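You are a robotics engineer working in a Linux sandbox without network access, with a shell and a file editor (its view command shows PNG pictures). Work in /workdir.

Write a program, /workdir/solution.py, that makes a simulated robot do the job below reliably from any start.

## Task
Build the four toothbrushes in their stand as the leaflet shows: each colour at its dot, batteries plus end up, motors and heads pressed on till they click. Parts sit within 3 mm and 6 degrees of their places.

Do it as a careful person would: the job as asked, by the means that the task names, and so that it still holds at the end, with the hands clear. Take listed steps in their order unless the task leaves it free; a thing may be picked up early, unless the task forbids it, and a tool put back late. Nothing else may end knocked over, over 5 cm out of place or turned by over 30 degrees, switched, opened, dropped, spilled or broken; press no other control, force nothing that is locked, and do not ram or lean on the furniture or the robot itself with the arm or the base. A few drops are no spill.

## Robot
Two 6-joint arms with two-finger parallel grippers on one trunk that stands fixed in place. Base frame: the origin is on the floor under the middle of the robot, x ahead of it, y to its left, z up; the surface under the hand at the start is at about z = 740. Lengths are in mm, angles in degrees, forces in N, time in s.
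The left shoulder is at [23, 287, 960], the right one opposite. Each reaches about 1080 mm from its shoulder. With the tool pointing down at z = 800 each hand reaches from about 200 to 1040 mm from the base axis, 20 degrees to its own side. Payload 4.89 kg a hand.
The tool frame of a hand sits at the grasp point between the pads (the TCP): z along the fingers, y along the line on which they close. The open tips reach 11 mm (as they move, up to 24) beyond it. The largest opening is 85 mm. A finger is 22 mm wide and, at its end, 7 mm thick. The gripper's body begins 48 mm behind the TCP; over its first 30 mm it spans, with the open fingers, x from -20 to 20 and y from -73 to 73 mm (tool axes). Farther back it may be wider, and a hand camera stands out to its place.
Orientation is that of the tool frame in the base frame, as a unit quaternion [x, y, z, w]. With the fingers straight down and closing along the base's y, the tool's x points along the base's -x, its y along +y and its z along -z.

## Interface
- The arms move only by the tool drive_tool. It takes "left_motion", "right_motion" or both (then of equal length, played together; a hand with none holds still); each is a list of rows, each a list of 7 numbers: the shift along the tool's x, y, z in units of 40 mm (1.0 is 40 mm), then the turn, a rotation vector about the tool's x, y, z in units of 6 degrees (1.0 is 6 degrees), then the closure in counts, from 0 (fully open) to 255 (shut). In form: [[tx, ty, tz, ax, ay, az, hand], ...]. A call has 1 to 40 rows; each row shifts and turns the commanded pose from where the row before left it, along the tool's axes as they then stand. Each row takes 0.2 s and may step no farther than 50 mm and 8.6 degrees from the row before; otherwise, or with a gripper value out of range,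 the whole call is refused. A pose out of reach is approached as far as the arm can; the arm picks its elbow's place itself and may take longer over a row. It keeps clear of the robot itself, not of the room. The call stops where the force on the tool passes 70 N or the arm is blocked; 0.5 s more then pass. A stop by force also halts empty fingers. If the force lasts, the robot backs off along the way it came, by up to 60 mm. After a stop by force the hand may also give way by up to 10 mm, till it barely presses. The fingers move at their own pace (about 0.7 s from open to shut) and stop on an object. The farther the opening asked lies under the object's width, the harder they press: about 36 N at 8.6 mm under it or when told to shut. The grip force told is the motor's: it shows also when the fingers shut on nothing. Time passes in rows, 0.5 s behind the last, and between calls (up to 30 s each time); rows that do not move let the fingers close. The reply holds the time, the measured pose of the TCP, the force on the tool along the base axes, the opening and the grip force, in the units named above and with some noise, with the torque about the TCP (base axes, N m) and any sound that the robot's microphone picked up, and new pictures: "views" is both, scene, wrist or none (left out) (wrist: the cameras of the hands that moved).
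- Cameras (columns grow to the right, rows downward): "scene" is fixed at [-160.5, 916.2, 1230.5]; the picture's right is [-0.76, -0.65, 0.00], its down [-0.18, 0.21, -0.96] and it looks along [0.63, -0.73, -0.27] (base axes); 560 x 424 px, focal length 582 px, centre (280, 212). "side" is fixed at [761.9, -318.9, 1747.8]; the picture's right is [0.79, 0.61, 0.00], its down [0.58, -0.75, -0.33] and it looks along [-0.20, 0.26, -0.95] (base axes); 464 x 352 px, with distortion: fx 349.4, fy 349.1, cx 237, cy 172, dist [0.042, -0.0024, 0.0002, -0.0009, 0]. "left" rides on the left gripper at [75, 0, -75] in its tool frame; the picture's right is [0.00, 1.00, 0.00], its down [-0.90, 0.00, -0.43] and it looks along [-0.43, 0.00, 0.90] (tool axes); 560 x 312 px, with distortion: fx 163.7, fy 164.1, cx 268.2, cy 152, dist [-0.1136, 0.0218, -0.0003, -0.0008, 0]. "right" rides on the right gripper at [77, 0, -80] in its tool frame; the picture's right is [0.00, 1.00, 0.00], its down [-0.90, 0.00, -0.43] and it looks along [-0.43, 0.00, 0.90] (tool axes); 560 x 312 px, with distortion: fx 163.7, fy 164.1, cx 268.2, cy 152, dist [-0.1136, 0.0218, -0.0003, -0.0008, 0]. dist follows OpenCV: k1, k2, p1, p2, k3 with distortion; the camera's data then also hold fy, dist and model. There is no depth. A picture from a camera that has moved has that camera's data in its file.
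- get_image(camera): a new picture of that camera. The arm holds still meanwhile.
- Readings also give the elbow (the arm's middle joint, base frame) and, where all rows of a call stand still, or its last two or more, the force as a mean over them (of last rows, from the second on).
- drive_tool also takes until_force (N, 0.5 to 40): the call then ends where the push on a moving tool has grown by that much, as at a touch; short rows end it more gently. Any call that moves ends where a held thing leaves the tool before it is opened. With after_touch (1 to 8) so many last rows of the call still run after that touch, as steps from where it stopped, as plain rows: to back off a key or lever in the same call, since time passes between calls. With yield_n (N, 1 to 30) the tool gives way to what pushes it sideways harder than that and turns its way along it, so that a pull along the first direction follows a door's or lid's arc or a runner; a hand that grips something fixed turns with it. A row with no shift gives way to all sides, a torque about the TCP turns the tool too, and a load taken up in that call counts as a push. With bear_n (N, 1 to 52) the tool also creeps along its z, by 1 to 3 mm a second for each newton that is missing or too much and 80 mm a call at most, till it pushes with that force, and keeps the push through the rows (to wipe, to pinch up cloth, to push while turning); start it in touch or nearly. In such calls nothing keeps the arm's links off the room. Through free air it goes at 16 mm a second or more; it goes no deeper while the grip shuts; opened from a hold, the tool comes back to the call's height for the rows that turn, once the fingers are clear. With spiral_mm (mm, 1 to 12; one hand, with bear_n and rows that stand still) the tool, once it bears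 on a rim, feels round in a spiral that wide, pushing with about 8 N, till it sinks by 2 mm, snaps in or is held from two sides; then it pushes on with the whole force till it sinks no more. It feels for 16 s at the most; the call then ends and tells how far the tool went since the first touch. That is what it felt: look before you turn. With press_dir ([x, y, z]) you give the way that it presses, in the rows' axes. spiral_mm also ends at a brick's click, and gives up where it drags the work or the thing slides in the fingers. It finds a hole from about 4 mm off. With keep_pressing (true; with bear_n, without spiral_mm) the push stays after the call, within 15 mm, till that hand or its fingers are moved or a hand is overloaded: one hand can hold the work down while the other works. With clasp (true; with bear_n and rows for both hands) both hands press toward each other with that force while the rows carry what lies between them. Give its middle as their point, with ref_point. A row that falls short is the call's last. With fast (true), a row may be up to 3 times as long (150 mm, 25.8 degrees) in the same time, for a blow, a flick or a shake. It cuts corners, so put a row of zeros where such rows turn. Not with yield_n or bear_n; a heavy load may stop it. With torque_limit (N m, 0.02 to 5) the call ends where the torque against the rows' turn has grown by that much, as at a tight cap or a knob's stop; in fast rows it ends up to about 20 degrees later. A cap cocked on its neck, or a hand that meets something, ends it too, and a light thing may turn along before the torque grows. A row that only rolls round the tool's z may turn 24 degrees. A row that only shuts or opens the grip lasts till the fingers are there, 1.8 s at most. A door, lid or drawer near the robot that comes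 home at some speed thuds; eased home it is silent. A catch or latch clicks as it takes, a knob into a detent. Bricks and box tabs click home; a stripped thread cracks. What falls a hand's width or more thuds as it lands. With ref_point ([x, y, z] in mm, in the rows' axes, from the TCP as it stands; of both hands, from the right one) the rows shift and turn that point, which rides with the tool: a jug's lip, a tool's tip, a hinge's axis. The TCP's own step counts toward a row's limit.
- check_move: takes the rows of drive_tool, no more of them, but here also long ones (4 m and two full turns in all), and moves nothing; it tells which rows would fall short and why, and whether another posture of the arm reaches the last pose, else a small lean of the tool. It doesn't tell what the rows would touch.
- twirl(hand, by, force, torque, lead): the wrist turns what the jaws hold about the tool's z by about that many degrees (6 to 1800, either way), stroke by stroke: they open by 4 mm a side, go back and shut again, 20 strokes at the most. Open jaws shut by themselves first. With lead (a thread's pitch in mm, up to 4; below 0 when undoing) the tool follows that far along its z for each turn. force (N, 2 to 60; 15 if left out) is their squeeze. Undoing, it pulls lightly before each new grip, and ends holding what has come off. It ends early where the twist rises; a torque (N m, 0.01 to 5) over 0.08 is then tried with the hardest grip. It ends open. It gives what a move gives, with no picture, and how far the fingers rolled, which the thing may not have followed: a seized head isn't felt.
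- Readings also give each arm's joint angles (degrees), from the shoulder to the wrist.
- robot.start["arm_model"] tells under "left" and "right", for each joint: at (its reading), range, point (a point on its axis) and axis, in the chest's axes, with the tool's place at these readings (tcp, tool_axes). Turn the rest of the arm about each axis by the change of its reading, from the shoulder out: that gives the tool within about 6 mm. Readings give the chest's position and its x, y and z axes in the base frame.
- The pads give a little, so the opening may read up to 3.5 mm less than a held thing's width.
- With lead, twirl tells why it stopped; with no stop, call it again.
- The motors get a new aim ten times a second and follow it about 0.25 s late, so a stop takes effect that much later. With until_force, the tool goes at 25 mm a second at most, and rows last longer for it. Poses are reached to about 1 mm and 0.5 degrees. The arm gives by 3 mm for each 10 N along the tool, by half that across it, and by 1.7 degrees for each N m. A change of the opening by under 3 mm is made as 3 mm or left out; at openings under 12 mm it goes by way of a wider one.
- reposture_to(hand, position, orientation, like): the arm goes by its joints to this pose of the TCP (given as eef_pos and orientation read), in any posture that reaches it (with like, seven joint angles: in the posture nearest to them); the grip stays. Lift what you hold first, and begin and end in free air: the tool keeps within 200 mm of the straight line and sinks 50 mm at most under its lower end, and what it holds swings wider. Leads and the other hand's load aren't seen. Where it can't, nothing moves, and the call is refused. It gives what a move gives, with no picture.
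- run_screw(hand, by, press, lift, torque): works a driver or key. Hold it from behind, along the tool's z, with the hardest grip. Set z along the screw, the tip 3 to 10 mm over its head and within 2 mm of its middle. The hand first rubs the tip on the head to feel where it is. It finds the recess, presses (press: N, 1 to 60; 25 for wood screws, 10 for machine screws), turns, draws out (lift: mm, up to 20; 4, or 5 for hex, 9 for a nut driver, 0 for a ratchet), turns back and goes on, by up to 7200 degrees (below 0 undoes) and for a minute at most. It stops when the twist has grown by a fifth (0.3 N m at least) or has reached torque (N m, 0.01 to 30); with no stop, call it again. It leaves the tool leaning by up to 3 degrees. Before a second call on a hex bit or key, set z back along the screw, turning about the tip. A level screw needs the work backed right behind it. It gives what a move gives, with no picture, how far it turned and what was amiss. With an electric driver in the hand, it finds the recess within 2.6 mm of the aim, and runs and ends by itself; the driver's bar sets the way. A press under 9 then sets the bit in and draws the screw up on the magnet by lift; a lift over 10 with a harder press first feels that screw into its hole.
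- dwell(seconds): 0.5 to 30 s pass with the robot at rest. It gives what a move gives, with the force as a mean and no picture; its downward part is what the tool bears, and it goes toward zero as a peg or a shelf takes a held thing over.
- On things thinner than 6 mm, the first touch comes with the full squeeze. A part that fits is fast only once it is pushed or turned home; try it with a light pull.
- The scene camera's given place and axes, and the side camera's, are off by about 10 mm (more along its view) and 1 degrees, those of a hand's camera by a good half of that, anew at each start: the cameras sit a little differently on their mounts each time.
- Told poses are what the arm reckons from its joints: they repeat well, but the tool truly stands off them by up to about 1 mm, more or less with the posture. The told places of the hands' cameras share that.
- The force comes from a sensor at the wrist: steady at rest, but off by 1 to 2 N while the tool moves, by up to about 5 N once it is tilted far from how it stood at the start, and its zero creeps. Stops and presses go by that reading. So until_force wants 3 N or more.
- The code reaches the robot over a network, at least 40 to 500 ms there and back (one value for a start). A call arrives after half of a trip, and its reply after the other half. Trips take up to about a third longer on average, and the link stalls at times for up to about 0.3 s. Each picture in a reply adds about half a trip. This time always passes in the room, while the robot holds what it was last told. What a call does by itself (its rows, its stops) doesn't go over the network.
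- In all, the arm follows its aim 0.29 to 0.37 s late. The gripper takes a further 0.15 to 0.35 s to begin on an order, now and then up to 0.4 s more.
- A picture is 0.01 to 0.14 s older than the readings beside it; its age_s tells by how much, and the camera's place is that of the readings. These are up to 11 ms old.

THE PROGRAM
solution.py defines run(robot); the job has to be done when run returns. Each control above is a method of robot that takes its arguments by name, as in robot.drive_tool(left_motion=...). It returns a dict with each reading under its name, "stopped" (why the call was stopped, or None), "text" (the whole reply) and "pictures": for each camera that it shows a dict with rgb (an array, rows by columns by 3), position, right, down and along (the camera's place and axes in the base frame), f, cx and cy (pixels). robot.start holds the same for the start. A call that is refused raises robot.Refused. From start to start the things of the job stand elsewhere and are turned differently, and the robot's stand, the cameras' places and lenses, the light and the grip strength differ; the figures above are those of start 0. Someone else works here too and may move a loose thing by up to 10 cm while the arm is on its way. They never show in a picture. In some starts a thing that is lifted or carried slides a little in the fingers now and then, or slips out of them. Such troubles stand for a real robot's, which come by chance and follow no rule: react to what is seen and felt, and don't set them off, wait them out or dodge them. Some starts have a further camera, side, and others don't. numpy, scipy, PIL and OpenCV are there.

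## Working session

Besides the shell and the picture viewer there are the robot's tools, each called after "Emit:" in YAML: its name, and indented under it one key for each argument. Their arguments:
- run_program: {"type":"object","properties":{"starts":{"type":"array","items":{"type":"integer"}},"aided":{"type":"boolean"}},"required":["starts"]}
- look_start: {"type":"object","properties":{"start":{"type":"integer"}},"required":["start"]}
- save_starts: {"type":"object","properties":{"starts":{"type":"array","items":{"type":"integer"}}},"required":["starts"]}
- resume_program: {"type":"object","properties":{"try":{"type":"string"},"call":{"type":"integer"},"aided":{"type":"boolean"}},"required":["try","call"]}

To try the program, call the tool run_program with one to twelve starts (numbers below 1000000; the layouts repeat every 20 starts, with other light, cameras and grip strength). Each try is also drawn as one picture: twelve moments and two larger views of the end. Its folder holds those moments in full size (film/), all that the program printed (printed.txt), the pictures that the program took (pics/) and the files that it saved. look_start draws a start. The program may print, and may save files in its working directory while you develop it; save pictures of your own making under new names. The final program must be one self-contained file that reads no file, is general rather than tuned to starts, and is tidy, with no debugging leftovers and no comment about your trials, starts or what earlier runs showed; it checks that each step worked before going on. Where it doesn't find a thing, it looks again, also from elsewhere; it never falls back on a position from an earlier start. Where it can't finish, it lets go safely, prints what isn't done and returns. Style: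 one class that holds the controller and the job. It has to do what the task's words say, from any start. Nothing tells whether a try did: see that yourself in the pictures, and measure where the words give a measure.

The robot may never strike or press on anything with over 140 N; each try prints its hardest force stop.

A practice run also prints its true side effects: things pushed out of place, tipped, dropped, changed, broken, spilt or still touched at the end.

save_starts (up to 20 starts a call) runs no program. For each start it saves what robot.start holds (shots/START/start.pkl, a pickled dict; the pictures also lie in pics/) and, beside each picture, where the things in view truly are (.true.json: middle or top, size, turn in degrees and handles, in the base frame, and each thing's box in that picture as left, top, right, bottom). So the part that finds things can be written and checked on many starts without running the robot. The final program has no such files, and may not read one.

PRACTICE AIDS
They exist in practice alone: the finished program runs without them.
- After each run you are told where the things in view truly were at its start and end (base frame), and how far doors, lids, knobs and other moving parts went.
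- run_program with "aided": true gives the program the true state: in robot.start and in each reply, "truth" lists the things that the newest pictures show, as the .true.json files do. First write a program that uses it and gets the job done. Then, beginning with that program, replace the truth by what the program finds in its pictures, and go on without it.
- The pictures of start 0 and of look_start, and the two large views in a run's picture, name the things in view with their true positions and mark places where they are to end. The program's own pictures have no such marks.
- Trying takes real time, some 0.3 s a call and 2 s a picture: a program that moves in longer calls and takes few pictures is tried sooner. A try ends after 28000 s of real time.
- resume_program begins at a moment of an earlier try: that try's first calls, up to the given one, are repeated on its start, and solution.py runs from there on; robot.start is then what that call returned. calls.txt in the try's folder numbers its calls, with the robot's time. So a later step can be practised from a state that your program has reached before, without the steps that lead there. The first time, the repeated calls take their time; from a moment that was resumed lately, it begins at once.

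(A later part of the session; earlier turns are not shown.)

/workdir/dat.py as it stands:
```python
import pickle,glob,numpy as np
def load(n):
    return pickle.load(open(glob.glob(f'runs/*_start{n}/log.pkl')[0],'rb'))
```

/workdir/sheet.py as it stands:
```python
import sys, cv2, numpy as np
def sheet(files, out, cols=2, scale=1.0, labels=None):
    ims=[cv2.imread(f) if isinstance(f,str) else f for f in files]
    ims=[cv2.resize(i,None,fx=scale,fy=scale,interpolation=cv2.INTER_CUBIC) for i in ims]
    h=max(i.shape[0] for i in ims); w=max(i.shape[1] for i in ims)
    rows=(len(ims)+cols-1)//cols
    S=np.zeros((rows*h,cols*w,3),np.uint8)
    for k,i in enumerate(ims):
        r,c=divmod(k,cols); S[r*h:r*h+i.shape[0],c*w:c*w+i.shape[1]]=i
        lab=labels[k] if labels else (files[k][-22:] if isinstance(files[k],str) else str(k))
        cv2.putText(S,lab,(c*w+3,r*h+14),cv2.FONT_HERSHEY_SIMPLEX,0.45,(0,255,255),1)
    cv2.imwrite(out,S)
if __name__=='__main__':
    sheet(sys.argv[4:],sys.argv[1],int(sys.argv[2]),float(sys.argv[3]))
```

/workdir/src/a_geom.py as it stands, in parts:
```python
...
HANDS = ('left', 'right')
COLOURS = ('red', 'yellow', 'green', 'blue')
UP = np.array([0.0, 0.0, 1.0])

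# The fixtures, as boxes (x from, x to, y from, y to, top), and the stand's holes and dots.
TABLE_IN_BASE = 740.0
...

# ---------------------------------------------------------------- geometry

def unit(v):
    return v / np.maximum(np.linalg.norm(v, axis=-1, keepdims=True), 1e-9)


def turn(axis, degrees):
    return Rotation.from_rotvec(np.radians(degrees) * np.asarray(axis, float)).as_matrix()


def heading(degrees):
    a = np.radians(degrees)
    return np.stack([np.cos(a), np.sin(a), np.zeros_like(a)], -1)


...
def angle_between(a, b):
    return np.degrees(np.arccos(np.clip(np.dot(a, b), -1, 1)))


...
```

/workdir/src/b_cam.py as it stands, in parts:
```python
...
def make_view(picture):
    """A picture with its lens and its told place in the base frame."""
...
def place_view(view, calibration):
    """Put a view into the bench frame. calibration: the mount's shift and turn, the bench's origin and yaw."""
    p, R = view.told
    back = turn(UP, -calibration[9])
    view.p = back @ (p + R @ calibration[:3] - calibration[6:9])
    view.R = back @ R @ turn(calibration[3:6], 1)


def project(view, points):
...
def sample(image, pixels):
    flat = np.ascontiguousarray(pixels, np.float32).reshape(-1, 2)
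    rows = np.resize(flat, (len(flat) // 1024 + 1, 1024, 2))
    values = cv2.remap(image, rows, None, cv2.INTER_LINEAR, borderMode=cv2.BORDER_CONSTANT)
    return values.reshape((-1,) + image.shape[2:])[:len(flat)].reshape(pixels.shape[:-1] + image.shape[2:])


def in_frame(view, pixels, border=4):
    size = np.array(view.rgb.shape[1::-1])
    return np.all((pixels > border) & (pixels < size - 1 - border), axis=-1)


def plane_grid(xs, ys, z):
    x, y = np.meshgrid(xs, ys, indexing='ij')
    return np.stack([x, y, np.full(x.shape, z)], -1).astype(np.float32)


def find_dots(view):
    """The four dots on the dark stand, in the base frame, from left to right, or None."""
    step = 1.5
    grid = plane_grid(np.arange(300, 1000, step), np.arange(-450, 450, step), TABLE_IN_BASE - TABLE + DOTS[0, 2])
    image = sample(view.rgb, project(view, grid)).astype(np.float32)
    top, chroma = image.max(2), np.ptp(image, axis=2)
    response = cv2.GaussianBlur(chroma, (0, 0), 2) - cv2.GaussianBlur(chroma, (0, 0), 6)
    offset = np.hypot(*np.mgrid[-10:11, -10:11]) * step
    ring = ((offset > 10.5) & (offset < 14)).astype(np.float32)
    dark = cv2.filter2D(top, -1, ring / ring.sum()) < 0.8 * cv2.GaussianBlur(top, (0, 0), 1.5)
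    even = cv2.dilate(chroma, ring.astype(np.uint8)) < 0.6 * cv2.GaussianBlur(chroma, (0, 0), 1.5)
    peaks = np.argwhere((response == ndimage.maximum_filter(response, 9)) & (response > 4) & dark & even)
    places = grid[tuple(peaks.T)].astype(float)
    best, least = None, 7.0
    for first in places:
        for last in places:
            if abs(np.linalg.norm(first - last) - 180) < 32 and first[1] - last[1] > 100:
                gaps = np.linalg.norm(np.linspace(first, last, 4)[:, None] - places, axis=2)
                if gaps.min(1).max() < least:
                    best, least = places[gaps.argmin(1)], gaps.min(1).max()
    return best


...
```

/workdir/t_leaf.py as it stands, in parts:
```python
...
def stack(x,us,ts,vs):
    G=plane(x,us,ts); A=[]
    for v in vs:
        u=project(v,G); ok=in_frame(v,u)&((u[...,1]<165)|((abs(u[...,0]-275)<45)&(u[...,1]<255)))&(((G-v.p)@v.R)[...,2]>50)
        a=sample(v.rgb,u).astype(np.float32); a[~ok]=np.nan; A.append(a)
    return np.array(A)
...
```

View /workdir/v/a.png

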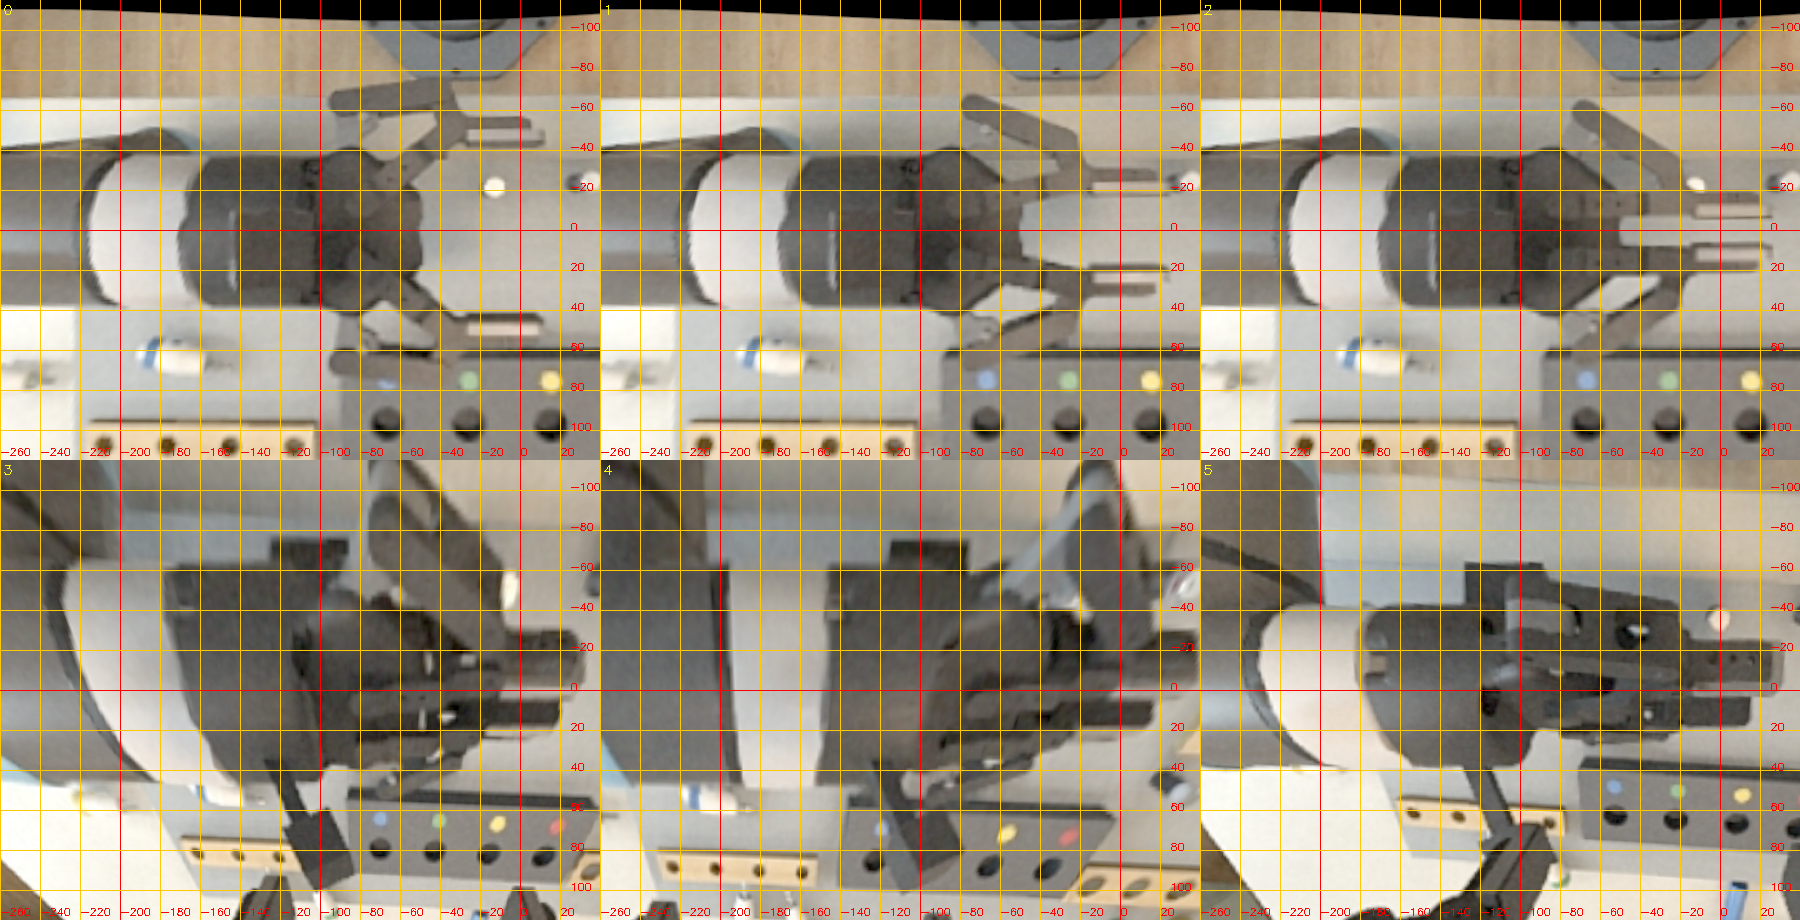

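```bash
cd /workdir
python3 - <<'E'
s=open('/workdir/src/a_geom.py').read()
old=s[s.index("# The fixtures"):s.index("# ---------------------------------------------------------------- geometry")]
new='''# The fixtures, as boxes: x from, x to, y from, y to, top.
TABLE_IN_BASE = 740.0
TABLE = (-250, 600, -615, 615, -12)
BOARD = (-198, 102, -350, 350, 0)
STAND = (-48, 32, -125, 125, 33)
RACKS = ((11, 43, -331, -148, 14), (6, 48, 144, 336, 14), (-124, -92, 149, 331, 14))
TRAY = (146, 430, 345, 625, 48)
FIXTURES = (TABLE, BOARD, STAND, TRAY) + RACKS
HOLES = np.array([[0.0, y, 8.0] for y in (90, 30, -30, -90)])
DOTS = HOLES + [-32, 0, 25.6]
DOT_RADIUS = 6.8
# Every hole of the stand and the racks: x, y, floor, radius.
WELLS = ([(*hole, 12.6) for hole in HOLES] + [(27, -165 - 50 * k, 6, 7.7) for k in range(4)]
         + [(27, 165 + 50 * k, 4, 12.8) for k in range(4)] + [(-108, 165 + 50 * k, 4, 7.9) for k in range(4)])

# The leaflet leans back on its easel. Its two dark pictures are given across and up the sheet.
LEAFLET_WIDTH, LEAFLET_HEIGHT, LEAFLET_LEAN = 420, 297, 28
LEAFLET_PRINTS = (((-58.5, 48), (-192.5, 48), (-192.5, 92), (-58.5, 92)),
                  ((86, 50), (86, 36), (-29, 18), (-40, 32), (-40, 49), (70, 67)))

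# The parts, turned about their axes: height, radius and the surface from there to the next point.
PROFILES = {
    'barrel': ((0, 0, 'plain'), (0, 12, 'paint'), (75, 12, 'plain'), (75, 0, '')),
    'battery': ((0, 0, 'paint'), (0, 7, 'paint'), (31, 7, 'metal'), (49, 7, 'metal'), (49, 0, '')),
    'motor': ((0, 0, 'white'), (0, 7.2, 'white'), (8, 7.2, 'plain'), (8, 12, 'paint'), (17.3, 12, 'white'),
              (30, 12, 'white'), (42, 10, 'white'), (53, 7.8, 'white'), (53, 2, 'metal'), (73, 2, 'plain'),
              (73, 0, '')),
    'head': ((0, 0, 'plain'), (0, 6.3, 'paint'), (17, 6.3, 'paint'), (40, 3.3, 'paint'), (62, 3, 'tuft'),
             (63, 7, 'tuft'), (75.5, 7, 'tuft'), (75.5, 0, '')),
}
# Circles that show as edges: height, radius.
RIMS = {'barrel': ((0, 12), (75, 12)), 'battery': ((0, 7), (31, 7), (49, 7)),
        'motor': ((0, 7.2), (8, 12), (17.3, 12), (53, 7.8)), 'head': ((0, 6.3),)}
BORE = 7.6
BUTTON_HEIGHT, BUTTON_RADIUS = 27, 4.5
TUFT_HEIGHT, TUFT_LENGTH = 69, 10.5
SHADES = COLOURS + ('black', 'white')


'''
open('/workdir/src/a_geom.py','w').write(s.replace(old,new))
s=open('/workdir/src/b_cam.py').read()
open('/workdir/src/b_cam.py','w').write(s.replace('TABLE_IN_BASE - TABLE + DOTS','TABLE_IN_BASE - TABLE[4] + DOTS'))
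E
cat > src/c_solids.py <<'E'
# ---------------------------------------------------------------- solids

def ramp(value, low, high):
    return np.clip((value - low) / (high - low), 0, 1)


def within(box, points, border=0.0):
    x, y = points[..., 0], points[..., 1]
    return (x > box[0] - border) & (x < box[1] + border) & (y > box[2] - border) & (y < box[3] + border)


def make_relief():
    grid = plane_grid(np.arange(-300, 400), np.arange(-650, 650), 0)
    relief = np.full(grid.shape[:2], TABLE[4], np.float32)
    for box in FIXTURES:
        relief[within(box, grid)] = box[4]
    for x, y, floor, radius in WELLS:
        relief[np.hypot(grid[..., 0] - x, grid[..., 1] - y) < radius] = floor
    return relief


def ground(points):
    """The height of the fixtures under these points."""
    cells = np.clip(np.round(points[..., :2] + [300, 650]).astype(int), 0, np.array(RELIEF.shape) - 1)
    return RELIEF[cells[..., 0], cells[..., 1]]


def make_shape(kind):
    """Short rings that make up a part's surface."""
    profile, rings = PROFILES[kind], []
    for (s0, r0, surface), (s1, r1, _) in zip(profile, profile[1:]):
        length = np.hypot(s1 - s0, r1 - r0)
        count = int(np.ceil(length / 5))
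        for t in (np.arange(count) + 0.5) / count:
            rings.append((s0 + t * (s1 - s0), r0 + t * (r1 - r0), (r0 - r1) / length, (s1 - s0) / length,
                          length / count, surface))
    s, r, endwise, outward, width, surface = map(np.array, zip(*rings))
    corners = np.array([point[:2] for point in profile], float)
    return Record(s=s, r=r, endwise=endwise, outward=outward, width=width, surface=surface, corners=corners,
                  length=corners[-1, 0], middle=np.average(s[surface == 'paint'], weights=r[surface == 'paint']))


RELIEF = make_relief()
SHAPES = {kind: make_shape(kind) for kind in PROFILES}


def make_part(kind, colour, base, axis, facing=None):
    """facing is the way that a motor's button or a head's bristles point, where that is known."""
    return Record(kind=kind, colour=colour, base=np.array(base, float), axis=unit(np.array(axis, float)), facing=facing)


def moved(part, place, axes):
    """A part that is given in a frame with this place and these axes, as seen from outside that frame."""
    facing = None if part.facing is None else axes @ part.facing
    return make_part(part.kind, part.colour, place + axes @ part.base, axes @ part.axis, facing)


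def relative(part, place, axes):
    return moved(part, -axes.T @ place, axes.T)


def along(part, s):
    return part.base + np.multiply.outer(s, part.axis)


def middle(part):
    return along(part, SHAPES[part.kind].length / 2)


def tilt(part):
    return angle_between(part.axis, UP)


def radius_at(kind, s):
    corners = SHAPES[kind].corners
    return np.interp(s, corners[:, 0] + 1e-6 * np.arange(len(corners)), corners[:, 1], left=0, right=0)


def spokes(axis, degrees):
    """Directions square to an axis."""
    first = unit(np.cross(axis, UP if abs(axis[2]) < 0.7 else [0.0, 1.0, 0.0]))
    return heading(degrees)[..., :2] @ [first, np.cross(axis, first)]


def skin(part):
    """Points all over a part."""
    shape = SHAPES[part.kind]
    s, r = np.r_[shape.s, shape.corners[:, 0]], np.r_[shape.r, shape.corners[:, 1]]
    points = (along(part, s)[:, None] + r[:, None, None] * spokes(part.axis, np.arange(0, 360, 30))).reshape(-1, 3)
    if part.kind == 'head':
        ways = spokes(part.axis, np.arange(0, 360, 30)) if part.facing is None else part.facing[None]
        tips = along(part, TUFT_HEIGHT + np.array([-5, 5]))[:, None] + TUFT_LENGTH * ways
        points = np.vstack([points, tips.reshape(-1, 3)])
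    return points


def depth_inside(part, points):
    s = (points - part.base) @ part.axis
    off = np.linalg.norm(points - along(part, s), axis=-1)
    return np.minimum(radius_at(part.kind, s) - off, np.minimum(s, SHAPES[part.kind].length - s))


def height_over_ground(kind, bases, axes):
    shape = SHAPES[kind]
    s, r = np.r_[shape.s, shape.corners[:, 0]][:, None], np.r_[shape.r, shape.corners[:, 1]][:, None]
    lowest = bases[:, None] + s * axes[:, None] + r * unit(axes * axes[:, 2:] - UP)[:, None]
    return (lowest[..., 2] - ground(lowest)).min(1)


def leaflet_frame(pose):
    """The middle of the leaflet's foot and its axes: into the sheet, across it and up it. pose: x, y, yaw."""
    return np.array([pose[0], pose[1], TABLE[4]]), turn(UP, pose[2]) @ turn([0, 1, 0], LEAFLET_LEAN)


def leaflet_gap(pose, points):
    foot, axes = leaflet_frame(pose)
    q = (points - foot) @ axes
    top = TABLE[4] + LEAFLET_HEIGHT * axes[2, 2]
    return np.maximum(np.maximum(-q[..., 0] - 3, np.abs(q[..., 1]) - LEAFLET_WIDTH / 2), points[..., 2] - top)


def finger_reach(opening):
    """How far the fingertips lie beyond the TCP."""
    return np.sqrt(57.15 ** 2 - (opening / 2 - 4.9) ** 2) - 32


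def box_gap(points, low, high):
    outside = np.abs(points - (np.array(low) + high) / 2) - (np.array(high) - low) / 2
    return np.linalg.norm(np.maximum(outside, 0), axis=-1) + np.minimum(outside.max(-1), 0)


def gripper_gap(points, opening):
    """How far points, given in the tool frame, are from the gripper and its camera."""
    x, y, back = np.abs(points[..., 0]), np.abs(points[..., 1]), -points[..., 2]
    tip, half = -finger_reach(opening), opening / 2
    outer = np.interp(back, [tip + 3, tip + 6, tip + 44, 66, 100, 110],
                      [half + 7.5, half + 13, half + 32, max(half + 32, 67), 69, 41])
    thick = np.interp(back, [tip + 35, tip + 40, 72, 80], [11, 20, 20, 40])
    parts = np.stack([x - thick, np.maximum(y - outer, np.minimum(half - y, 48 - back)), tip - back, back - 200], -1)
    body = np.linalg.norm(np.maximum(parts, 0), axis=-1) + np.minimum(parts.max(-1), 0)
    return np.minimum(body, np.minimum(box_gap(points, (52, -18, -128), (104, 18, -66)),
                                       box_gap(points, (-52, -20, -130), (60, 20, -80))))


def gripper_points(opening, step):
    """Points on the gripper's surface, in the tool frame."""
    lattice = np.stack(np.meshgrid(np.arange(-54, 108, step), np.arange(-76, 77, step),
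                                   np.arange(finger_reach(opening), -180, -step)), -1).reshape(-1, 3)
    gap = gripper_gap(lattice, opening)
    return lattice[(gap < 0.3 * step) & (gap > -0.8 * step)]


E
cat > src/d_find.py <<'E'
# ---------------------------------------------------------------- finding things

def pixel_rays(view):
    rows, columns = view.rgb.shape[:2]
    pixels = np.stack(np.meshgrid(np.arange(columns), np.arange(rows)), -1).reshape(-1, 1, 2).astype(np.float32)
    lens = np.array([[view.focal[0], 0, view.centre[0]], [0, view.focal[1], view.centre[1]], [0, 0, 1]])
    flat = cv2.undistortPointsIter(pixels, lens, view.dist, None, None, (cv2.TERM_CRITERIA_COUNT, 25, 0))
    return unit(np.dstack([flat.reshape(rows, columns, 2), np.ones((rows, columns))])).astype(np.float32)


def gripper_mask(view, place, axes, opening):
    """The pixels that the hand's own fingers cover."""
    points = gripper_points(opening, 3.0)
    points = points[(np.abs(points[:, 0]) < 22) & (points[:, 2] > -78)]
    pixels = project(view, place + points @ axes.T)
    mask = np.zeros(view.rgb.shape[:2], np.uint8)
    for column, row in np.round(pixels[in_frame(view, pixels, -8)]).astype(int):
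        cv2.circle(mask, (column, row), 6, 1, -1)
    return mask.astype(bool)


def board_colour(views):
    patch = plane_grid(np.arange(-185, -60, 5), np.arange(-130, 140, 5), 0).reshape(-1, 3)
    pixels = [project(view, patch) for view in views]
    return np.median(np.vstack([sample(view.rgb, at)[in_frame(view, at) & (at[:, 1] < view.centre[1])]
                                for view, at in zip(views, pixels)]), 0)


def read_view(view, rays, covered, grey, leaflet):
    """Add to a view how far each pixel sees, and how much it speaks for (+) or against (-) each shade."""
    ways = rays @ view.R.T.astype(np.float32)
    eye = view.p.astype(np.float32)
    inverse = 1 / np.where(np.abs(ways) < 1e-6, 1e-6, ways)
    depth = np.full(ways.shape[:2], 2000, np.float32)
    for x0, x1, y0, y1, top in FIXTURES:
        a, b = (np.float32([x0, y0, -40]) - eye) * inverse, (np.float32([x1, y1, top]) - eye) * inverse
        low, high = np.minimum(a, b), np.maximum(a, b)
        near = np.maximum(np.maximum(low[..., 0], low[..., 1]), low[..., 2])
        hit = (near > 0) & (near < np.minimum(np.minimum(high[..., 0], high[..., 1]), high[..., 2])) & (near < depth)
        depth[hit] = near[hit]
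    hits = eye + ways * depth[..., None]
    busy = ~within(TABLE, hits, -3) | within(TRAY, hits, 12)
    if leaflet is not None:
        foot, axes = leaflet_frame(leaflet)
        reach = (foot - eye) @ axes[:, 0] / np.maximum(ways @ axes[:, 0], 1e-6)
        sheet = (reach > 0) & (reach < depth) & (leaflet_gap(leaflet, eye + ways * reach[..., None]) < 1)
        depth[sheet] = reach[sheet]
        busy |= sheet
    dots = within((DOTS[0, 0], DOTS[0, 0], DOTS[-1, 1], DOTS[0, 1]), hits, 10) & (hits[..., 2] > STAND[4] - 1)
    holes_and_walls = np.abs(hits[..., 2] - ground(hits + ways * 0.2)) > 0.6
    holes_and_walls = cv2.dilate(holes_and_walls.astype(np.uint8), np.ones((5, 5))).astype(bool)

    logs = np.log((cv2.GaussianBlur(view.rgb.astype(np.float32), (0, 0), 0.6) + 4) / np.float32(grey + 4))
    red, green, blue = np.moveaxis(logs, 2, 0)
    a, b, level = 0.866 * (red - green), (red + green) / 2 - blue, np.maximum(np.maximum(red, green), blue)
    lit, neutral = ramp(level, -1.9, -1.5), ramp(np.hypot(a, b), 0.42, 0.22)
    shades = [ramp(a - 0.4 * b, 0.16, 0.36) * ramp(a, 0.15, 0.3) * lit,
              ramp(b - 2.4 * a, 0.15, 0.38) * ramp(b, 0.35, 0.55) * ramp(a, -0.2, -0.08) * lit,
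              ramp(-a, 0.12, 0.26) * ramp(b - 0.7 * a, 0.08, 0.22) * lit,
              ramp(-0.5 * a - 0.87 * b, 0.24, 0.42) * ramp(np.abs(a - 0.58 * b), 0.28, 0.16) * lit,
              ramp(level, -0.45, -0.9) * neutral,
              (0.5 * ramp(level, -0.7, -0.25) + 0.5 * ramp(level, -0.1, 0.45)) * neutral]
    shades = 2 * np.stack(shades, -1) - 1
    for channels, doubtful in ((slice(0, 4), busy | dots), (slice(4, 5), busy | holes_and_walls)):
        shades[doubtful, channels] = np.minimum(shades[doubtful, channels], 0.15)
    view.shades = np.round(100 * shades).astype(np.int8)
    view.level = np.round(50 * (red + green + blue) / 3).clip(-127, 127).astype(np.int8)
    view.depth = np.where(covered, 0, depth).astype(np.int16)


def look_up(view, points):
    """The pixels of points, as indices, and the points' distances; far away where they are out of the picture."""
    pixels = project(view, points)
    inside = in_frame(view, pixels, 1)
    cells = np.where(inside[..., None], pixels + 0.5, 0).astype(np.intp)
    offset = points - view.p.astype(points.dtype)
    return (cells[..., 1], cells[..., 0]), np.where(inside, np.sqrt(np.einsum('...i,...i', offset, offset)), 9999)


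def behind(views, parts):
    """Copies of views in which these parts hide what lies behind them."""
    out = []
    for view in views:
        depth = view.depth.copy()
        for part in parts:
            points = skin(part)
            index, distance = look_up(view, points)
            cover = np.full(depth.shape, 9999, np.int16)
            for k in np.argsort(-distance):
                if distance[k] < 900:
                    size = int(3.2 * view.focal[0] / distance[k] + 1.5)
                    cv2.circle(cover, (int(index[1][k]), int(index[0][k])), size, int(distance[k] - 8), -1)
            depth = np.minimum(depth, cover)
        out.append(Record(**{**vars(view), 'depth': depth}))
    return out


def visible(view, points):
    index, distance = look_up(view, points)
    return distance < view.depth[index] + 4


def evolve(score, start, mutate, rng, rounds, keep=10, brood=16):
    """Improve candidates (rows) by keeping the best and varying them less and less."""
    marks = score(start)
    for scale in np.geomspace(1, 0.12, rounds):
        best = np.argsort(-marks)[:keep]
        young = mutate(np.repeat(start[best], brood, 0), scale * rng.uniform(0.3, 1.3, (len(best) * brood, 1)))
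        start, marks = np.vstack([start[best], young]), np.r_[marks[best], score(young)]
    return start[marks.argmax()], marks.max()


def find_leaflet(views, rng):
    """The leaflet's pose by its dark prints, and how well they match (up to 1)."""
    canvas = np.zeros((120, LEAFLET_WIDTH), np.uint8)
    for outline in LEAFLET_PRINTS:
        cv2.fillPoly(canvas, [np.int32(np.array(outline) + [LEAFLET_WIDTH / 2, 0])], 1)
    up, across = np.mgrid[6:110:6, 6:LEAFLET_WIDTH - 100:6].reshape(2, -1)
    dark = canvas[up, across].astype(bool)
    weight = np.where(dark, -1 / dark.sum(), 1 / (~dark).sum())
    sheet = np.stack([0 * up, across - LEAFLET_WIDTH / 2, up], 1)

    def score(poses):
        points = np.float32([foot + sheet @ axes.T for foot, axes in map(leaflet_frame, poses)])
        total, count = 0, 1e-3
        for view in views:
            index, distance = look_up(view, points)
            seen = (distance < 420) & (view.depth[index] > 0)
            total, count = total + seen * np.clip(view.level[index] / 25 + 0.8, -1, 1), count + seen
        return (total / (count + 0.3)) @ weight / 2

    start = rng.uniform([150, -150, -20], [300, 150, 20], (700, 3))
    return evolve(score, start, lambda poses, scale: poses + scale * rng.normal(0, [8, 10, 3], poses.shape), rng, 8)


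def match(kind, colour, bases, axes, view):
    """How well a view bears out these poses of a part (about 1 at best), and how much of its paint is in sight."""
    shape = SHAPES[kind]
    arc = np.radians([-72, -43, -14, 14, 43, 72])
    keep = np.isin(shape.surface, ('paint', 'white')) & (shape.outward > 0.5)
    s, r, endwise, outward, width = (x[keep, None] for x in (shape.s, shape.r, shape.endwise, shape.outward, shape.width))
    local = np.stack([s + 0 * arc, r * np.sin(arc), r * np.cos(arc)], -1).reshape(-1, 3).astype(np.float32)
    normals = np.stack([endwise + 0 * arc, outward * np.sin(arc), outward * np.cos(arc)], -1).reshape(-1, 3)
    painted = np.repeat(shape.surface[keep] == 'paint', len(arc))
    area = np.repeat(r * width, len(arc))
    area = area / (0.67 * area[painted].sum())

    offset = view.p - bases
    front = unit(offset - np.sum(offset * axes, 1, keepdims=True) * axes)
    frames = np.stack([axes, np.cross(axes, front), front], 1).astype(np.float32)
    index, distance = look_up(view, bases[:, None].astype(np.float32) + local @ frames)
    eye = np.einsum('nij,nj->ni', frames, offset)
    shown = np.maximum(eye @ normals.T - np.sum(normals * local, 1), 0) / distance * area
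    shown *= distance < view.depth[index] + 4
    verdict = view.shades[index + (np.where(painted, SHADES.index(colour), SHADES.index('white')),)] / 100
    score = (shown * verdict) @ np.where(painted, 1, 0.12)

    edged = np.isin(shape.surface, ('white', 'metal')) & (shape.outward > 0.5)
    if edged.any():
        s, r = shape.s[edged], shape.r[edged]
        gap = np.maximum(1.5, 1.4 * np.linalg.norm(offset, axis=1).mean() / view.focal[0])
        across = np.array([r + gap, np.maximum(r - gap, 0), -r - gap, np.minimum(gap - r, 0)])
        local = np.stack([s + 0 * across, across, 0 * across], -1).reshape(-1, 3).astype(np.float32)
        index, distance = look_up(view, bases[:, None].astype(np.float32) + local @ frames)
        seen = (distance < view.depth[index] + 6).reshape(len(bases), 2, 2, -1).all(2)
        level = view.level[index].reshape(len(bases), 2, 2, -1).astype(np.float32)
        edge = (ramp(np.abs(level[:, :, 0] - level[:, :, 1]), 0, 9) - 0.3) * seen
        score += (0.9 if kind == 'motor' else 0.4) * edge.mean((1, 2)) * eye[:, 2] / np.linalg.norm(eye, axis=1)
    return score, shown @ painted


def likeness(part, views):
    """How well views bear out a part where it is (about 1 at best); None where they don't see that place."""
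    marks = np.array([match(part.kind, part.colour, part.base[None], part.axis[None], view) for view in views])
    score, shown = marks.sum((0, 2))
    return score / shown if shown > 0.12 else None


def spots(colour, views, area):
    """Places in an area where views show this shade just over the ground, the best first."""
    step = 3
    grid = plane_grid(np.arange(area[0], area[1], step), np.arange(area[2], area[3], step), 0)
    grid[..., 2] = ground(grid) + 9
    total, count = 0, 0
    for view in views:
        index, distance = look_up(view, grid)
        weight = (distance < view.depth[index] + 4) * (200 / np.maximum(distance, 150)) ** 3
        shade = cv2.dilate(view.shades[..., SHADES.index(colour)].clip(0).astype(np.uint8), np.ones((3, 3)))
        total, count = total + weight * shade[index] / 100, count + weight
    heat = cv2.GaussianBlur(np.float32(total / (count + 0.25)), (0, 0), 1.3)
    peaks = (heat == ndimage.maximum_filter(heat, 9)) & (heat > 0.12)
    return grid[peaks][np.argsort(-heat[peaks])].astype(float)


def best_pose(kind, colour, spot, views, rng):
    """The pose of a part near a spot that fits the views best, and its likeness."""
    shape = SHAPES[kind]
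    around = spot + np.array([[0, 0, 3], [10, 0, 8], [-10, 0, 8], [0, 10, 8], [0, -10, 8], [0, 0, 20]])
    worth = np.array([visible(view, around).mean() * 170 / max(np.linalg.norm(view.p - spot), 140) for view in views])
    chosen = [k for k in np.argsort(-worth)[:5] if worth[k] > 0.15]
    if not chosen:
        return None, -1

    def score(poses):
        axes = poses[:, 3:]
        bases = poses[:, :3] - shape.middle * axes
        marks = sum(worth[k] * match(kind, colour, bases, axes, views[k])[0] for k in chosen) / worth[chosen].sum()
        return marks - 0.02 * np.maximum(np.abs(height_over_ground(kind, bases, axes)) - 1.5, 0)

    def mutate(poses, scale):
        axes = unit(poses[:, 3:] + scale * rng.normal(0, 0.14, (len(poses), 3)))
        upright = (np.abs(axes[:, 2]) > 0.95) & (rng.random(len(poses)) < 0.6)
        axes[upright] = np.sign(axes[upright, 2:]) * UP
        slide = scale * rng.normal(0, shape.middle / 5, (len(poses), 1)) * axes
        return np.c_[poses[:, :3] + slide + scale * rng.normal(0, 2.2, (len(poses), 3)), axes]

    results = []
    for count, lean, spread in ((420, 90, 9), (70, 0, 0), (30, 180, 0)):
        lean = np.radians(lean + spread * rng.standard_t(3, (count, 1)))
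        axes = np.sin(lean) * heading(rng.uniform(0, 360, count)) + np.cos(lean) * UP
        centres = spot + rng.normal(0, 3.5, (count, 3)) + rng.uniform(-0.6, 0.6, (count, 1)) * shape.middle * axes
        centres[:, 2] -= height_over_ground(kind, centres - shape.middle * axes, axes)
        results.append(evolve(score, np.c_[centres, axes], mutate, rng, 4, keep=8 if spread else 3, brood=12))
    pose = max(results, key=lambda result: result[1])[0]
    ends = np.array([pose, pose * [1, 1, 1, -1, -1, -1]])
    results = [evolve(score, end[None], mutate, rng, 7, keep=5, brood=14) for end in ends]
    pose, mark = max(results, key=lambda result: result[1])
    return make_part(kind, colour, pose[:3] - shape.middle * pose[3:], pose[3:]), mark


def outline(part, view):
    """Points on the edges that a view sees of a part, with the edges' directions."""
    shape = SHAPES[part.kind]
    offset = view.p - part.base
    height = offset @ part.axis
    front = unit(offset - height * part.axis)
    side = np.cross(part.axis, front)
    points, ways = [], []
    keep = (shape.outward > 0.5) & (shape.surface != 'tuft')
    slope = np.repeat(-shape.endwise[keep] / shape.outward[keep], 2)
    shift = np.ravel(shape.width[keep, None] * [-0.25, 0.25])
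    s, r = np.repeat(shape.s[keep], 2) + shift, np.repeat(shape.r[keep], 2) + shift * slope
    cos = (r + slope * (height - s)) / max(offset @ front, 1e-3)
    s, r, slope, cos = (x[np.abs(cos) < 0.9, None] for x in (s, r, slope, cos))
    for sign in (-1, 1):
        spoke = cos * front + sign * np.sqrt(1 - cos ** 2) * side
        points.append(part.base + s * part.axis + r * spoke)
        ways.append(part.axis + slope * spoke)
    for s, r in RIMS[part.kind]:
        spoke = spokes(part.axis, np.linspace(0, 360, int(2.5 * r) + 4, endpoint=False))
        points.append(along(part, s) + r * spoke)
        ways.append(np.cross(part.axis, spoke))
    points, ways = np.vstack(points), np.vstack(ways)
    sight = points[:, None] + unit(view.p - points)[:, None] * np.array([1.5, 3, 6, 10, 15, 21, 28, 36, 46, 58])[:, None]
    free = (depth_inside(part, sight).max(1) < 0.15) & visible(view, points)
    return points[free], ways[free]


def edge_offsets(view, points, ways, span):
    """How far the picture's edges lie from points (in pixels), their weights, and pixels per mm of shift."""
    pixels = project(view, points)
    tangent = project(view, points + 0.1 * ways) - pixels
    normal = unit(tangent[:, ::-1] * [1, -1])
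    steps = np.arange(-span - 1, span + 1.01, 0.5)
    strip = pixels[:, None, None] + normal[:, None, None] * steps[:, None] \
        + unit(tangent)[:, None, None] * np.array([-0.8, 0, 0.8])[:, None, None]
    profile = ndimage.gaussian_filter1d(sample(view.rgb.astype(np.float32), strip).mean(1), 1.0, axis=1)
    slope = np.linalg.norm(profile[:, 2:] - profile[:, :-2], axis=2)
    peak = (slope[:, 1:-1] > slope[:, :-2]) & (slope[:, 1:-1] >= slope[:, 2:])
    appeal = peak * np.sqrt(slope[:, 1:-1]) * np.exp(-0.7 * (steps[2:-2] / span) ** 2)
    k, row = appeal.argmax(1), np.arange(len(points))
    before, top, after = slope[row, k], slope[row, k + 1], slope[row, k + 2]
    offsets = steps[k + 2] + 0.25 * (after - before) / np.maximum(2 * top - before - after, 1e-6)
    gains = np.stack([np.sum((project(view, points + 0.1 * e) - pixels) * normal, 1) for e in np.eye(3)], 1) / 0.1
    return offsets, ramp(top, 2, 12) * (appeal.max(1) > 0), gains


def fit_edges(part, views, shift=(9, 9, 9), lean=(20, 20, 20), frame=np.eye(3), spans=(3, 2.5, 2, 1.5, 1.5)):
    """Move a part onto its edges in the views. shift and lean tell how unsure its pose is, along frame's axes.

    Returns the part and the share of its edges that were met.
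    """
    pivot, total, met = middle(part), np.zeros(6), 0.0
    stiffness = np.diag(0.6 / np.r_[shift, np.radians(lean)])
    fitted = part
    for span in spans:
        rows = []
        for view in views:
            points, ways = outline(fitted, view)
            if len(points):
                offsets, weights, gains = edge_offsets(view, points, ways, span)
                rows.append(np.c_[gains @ frame, np.cross(points - middle(fitted), gains) @ frame, offsets, weights])
        if not rows:
            return part, 0.0
        rows, step = np.vstack(rows), np.zeros(6)
        for tolerance in (span / 2, span / 3, span / 4):
            weight = np.sqrt(rows[:, 7] / (1 + ((rows[:, 6] - rows[:, :6] @ step) / tolerance) ** 2) / 4)
            step = np.linalg.lstsq(np.vstack([rows[:, :6] * weight[:, None], stiffness]),
                                   np.r_[rows[:, 6] * weight, -stiffness @ total], rcond=None)[0]
        total += step
        met = np.mean((np.abs(rows[:, 6] - rows[:, :6] @ step) < 0.8) & (rows[:, 7] > 0))
        R = Rotation.from_rotvec(frame @ total[3:]).as_matrix()
        fitted = moved(part, pivot + frame @ total[:3] - R @ pivot, R)
    return fitted, met


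def refine(part, views):
    """A resting part, fitted to its edges. One that is about upright on the ground is taken to stand on it."""
    fitted, _ = fit_edges(part, views)
    if abs(fitted.axis[2]) < np.cos(np.radians(7)):
        return fitted
    axis = np.sign(fitted.axis[2]) * UP
    upright = make_part(part.kind, part.colour, middle(fitted) - SHAPES[part.kind].length / 2 * axis, axis, part.facing)
    gap = height_over_ground(part.kind, upright.base[None], axis[None])[0]
    if abs(gap) < 4:
        upright.base[2] -= gap
    return fit_edges(upright, views, (9, 9, 0.3 if abs(gap) < 4 else 9), (1e-3,) * 3, spans=(2, 1.5, 1.5))[0]


def find_part(kind, colour, views, area, rng):
    """The best match for a part in an area, with its mark; views have to hide the parts that are known."""
    best, top = None, -1
    for spot in spots(colour, views, area)[:4]:
        part, mark = best_pose(kind, colour, spot, views, rng)
        if mark > top:
            best, top = part, mark
    return best, top


E
cat > offl.py <<'E'
import time,glob,sys
exec(''.join(open(f).read() for f in sorted(glob.glob('src/[a-d]_*.py'))))
from dat import *
from sheet import sheet
cals=pickle.load(open('cals.pkl','rb'))
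def tool(state,h,c):
    B=turn(UP,-c[9]); return B@(np.array(state[h+'_eef_pos'])-c[6:9]),B@Rotation.from_quat(state[h+'_orientation']).as_matrix()
def prep(n,rng,tags=None):
    D=load(n); V=[]; info={}
    for l in D['log']:
        v=make_view(l['pic']); place_view(v,cals[n][l['cam']]); v.tag=l['tag']; v.hand=l['cam']; v.tool=tool(l['state'],v.hand,cals[n][v.hand]); V.append(v)
    for h in HANDS:
        vs=[v for v in V if v.hand==h]; info[h]=(pixel_rays(vs[0]),gripper_mask(vs[1],*vs[1].tool,85.3),board_colour([v for v in vs if v.tag=='cal']))
    lv=[v for v in V if v.tag=='survey' and v.p[0]>40 and abs(v.p[1])<300]
    for v in lv: read_view(v,*info[v.hand],None)
    leaf,m=find_leaflet(lv,rng)
    for v in V: read_view(v,*info[v.hand],leaf)
    return D,V,leaf,m
def draw(v,parts,size=100,centre=None,scale=2):
    im=cv2.resize(v.rgb[...,::-1],None,fx=scale,fy=scale,interpolation=cv2.INTER_CUBIC)
    for p in parts:
        P,_=outline(p,v)
        for u in project(v,P): cv2.circle(im,tuple(np.round((u+.5)*scale-.5).astype(int).tolist()),0,(255,0,255),-1)
        u=project(v,along(p,SHAPES[p.kind].length)); cv2.circle(im,tuple(np.round((u+.5)*scale-.5).astype(int).tolist()),2,(0,255,255),-1)
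    if centre is None: return im
    u=(project(v,np.array(centre,float))+.5)*scale
    return cv2.getRectSubPix(im,(size*scale,size*scale),(float(round(u[0]))-.5,float(round(u[1]))-.5))
E
cat > t_find.py <<'E'
from offl import *
AREA=(-260,260,-560,560)
res={}
for n in map(int,sys.argv[1:]):
    rng=np.random.default_rng(0); t0=time.time()
    D,V,leaf,m=prep(n,rng); t1=time.time()
    S=[v for v in V if v.tag=='survey']; parts=[]; W=S; s=''
    for kind in ('barrel','head','motor','battery'):
        for colour in (COLOURS if kind!='battery' else ['black']*4):
            p,mark=find_part(kind,colour,W,AREA,rng)
            if p is None: s+=f' {kind}{colour} NONE'; continue
            T=[t for t in D['things'] if kind in t['name']]; e=[np.linalg.norm(np.array(t['centre'])-D['O']-middle(p)) for t in T]; t=T[np.argmin(e)]
            dt=tilt(p)-t['tilt']; p.mark=mark; p.truth=t
            s+=f' {kind[:3]}{colour[0]} {mark:.2f}/{likeness(p,W) or -9:.2f}'+(f' !!{min(e):.0f},{dt:.0f}' if min(e)>4 or abs(dt)>10 else '')
            parts.append(p); W=behind(W,[p])
    print(n,leaf.round(1),round(m,2),f'{t1-t0:.0f}s {time.time()-t1:.0f}s',s,flush=True)
    pickle.dump((leaf,parts),open(f'v/parts{n}.pkl','wb'))
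E
(python3 t_find.py 100 101 > o1.txt 2>&1 &  python3 t_find.py 103 104 > o2.txt 2>&1; wait); cat o1.txt o2.txt
```

```text
100 [217.6 -55.1  10.6] 0.67 4s 7s  barr 0.04/-0.17 !!5,6 bary 0.19/0.27 !!7,175 barg 0.22/0.38 !!4,6 barb 0.66/0.67 hear 0.28/0.35 heay 0.22/0.65 !!502,173 heag 0.30/0.39 heab 0.57/0.25 !!319,96 motr 1.41/1.45 moty 1.08/0.98 motg 1.44/0.99 motb 1.42/1.55 batb 0.40/0.73 batb 0.36/0.83 batb 0.33/0.77 batb 0.15/0.40
101 [209.6 -18.4  16. ] 0.68 4s 8s  barr 0.27/0.46 !!3,178 bary 0.73/0.66 barg 0.20/0.51 !!3,177 barb 0.25/0.54 !!5,170 hear 0.40/-0.37 !!309,116 heay 0.92/0.01 !!441,98 heag 0.76/0.10 !!316,16 heab 0.47/0.82 !!388,164 motr 1.45/1.66 moty 0.85/0.82 motg 1.52/1.51 motb 1.09/0.94 batb 0.44/0.93 batb 0.42/0.44 batb 0.41/0.85 batb 0.33/0.73
103 [178.9 -29.    2. ] 0.7 4s 6s  barr 0.57/0.49 bary 0.34/0.60 !!6,11 barg 0.09/0.15 !!8,5 barb 0.08/0.03 !!6,7 hear 0.98/-0.22 !!322,92 heay 0.26/0.45 !!345,170 heag 0.30/0.58 !!239,178 heab 0.20/0.32 motr 1.41/1.46 moty 1.20/0.89 !!4,3 motg 1.34/1.77 motorblue NONE batb 0.33/0.74 batb 0.33/0.78 batb 0.29/0.55 batb 0.30/0.31
104 [144.7  12.5   2. ] 0.78 4s 8s  barr 0.22/0.53 !!4,176 bary 0.27/0.62 !!5,10 barg 0.13/0.24 !!3,174 barb 0.25/0.03 !!26,72 hear 0.83/-0.26 !!187,171 heay 0.23/0.45 heag 0.25/0.44 heab 0.37/0.48 !!369,131 motr 1.59/1.69 moty 1.15/1.28 motg 1.52/1.74 motb 1.08/1.35 !!2,-11 batb 0.41/0.91 batb 0.41/0.95 batb 0.35/0.77 batb 0.33/0.39
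```

```bash
cd /workdir && cat > t_dbg.py <<'E'
from offl import *
n=int(sys.argv[1]); rng=np.random.default_rng(0)
D,V,leaf,m=prep(n,rng); leaf,parts=pickle.load(open(f'v/parts{n}.pkl','rb'))
S=[v for v in V if v.tag=='survey']
ims=[]
for v in (S[1],S[3],S[4],S[13]):
    ims.append(draw(v,parts,scale=1)); sh=(v.shades.astype(np.float32)+100)/200
    im=sh[...,:4]@np.array([[0,0,255],[0,255,255],[0,255,0],[255,0,0]])+sh[...,4:5]*np.array([255,0,255])+sh[...,5:6]*90; im[v.depth==0]=60
    ims.append(im.clip(0,255).astype(np.uint8)); ims.append(cv2.cvtColor((behind([v],parts)[0].depth/2).clip(0,255).astype(np.uint8),cv2.COLOR_GRAY2BGR))
sheet(ims,'v/a.png',3,1.0)
for t in D['things']:
    if t['tilt']==0 and ('barrel' in t['name'] or 'head' in t['name']):
        k='barrel' if 'barrel' in t['name'] else 'head'; c=np.array(t['centre'])-D['O']; c[2]-=37.5; c[0]+=2.3*(k=='head')
        print(k,c,[round(likeness(make_part(k,col,c,UP),S),2) for col in COLOURS])
E
python3 t_dbg.py 103
```

```text
barrel [-26.3 158.5  -0.5] [np.float64(-1.0), np.float64(0.6), np.float64(-1.0), np.float64(-1.0)]
barrel [ 123.7 -102.5  -12.5] [np.float64(-1.0), np.float64(-1.0), np.float64(0.17), np.float64(-0.98)]
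barrel [125.7 -24.5 -12.5] [np.float64(-0.99), np.float64(-1.0), np.float64(-0.98), np.float64(-0.06)]
head [-108.  -314.5    0.5] [np.float64(0.08), np.float64(-1.0), np.float64(-0.99), np.float64(-1.0)]
head [-108.  -164.5    0.5] [np.float64(-1.0), np.float64(0.32), np.float64(-1.0), np.float64(-1.0)]
head [-108.  -264.5    0.5] [np.float64(-1.0), np.float64(-1.0), np.float64(0.29), np.float64(-1.0)]
head [-108.  -214.5    0.5] [np.float64(-1.0), np.float64(-1.0), np.float64(-1.0), np.float64(0.27)]
```

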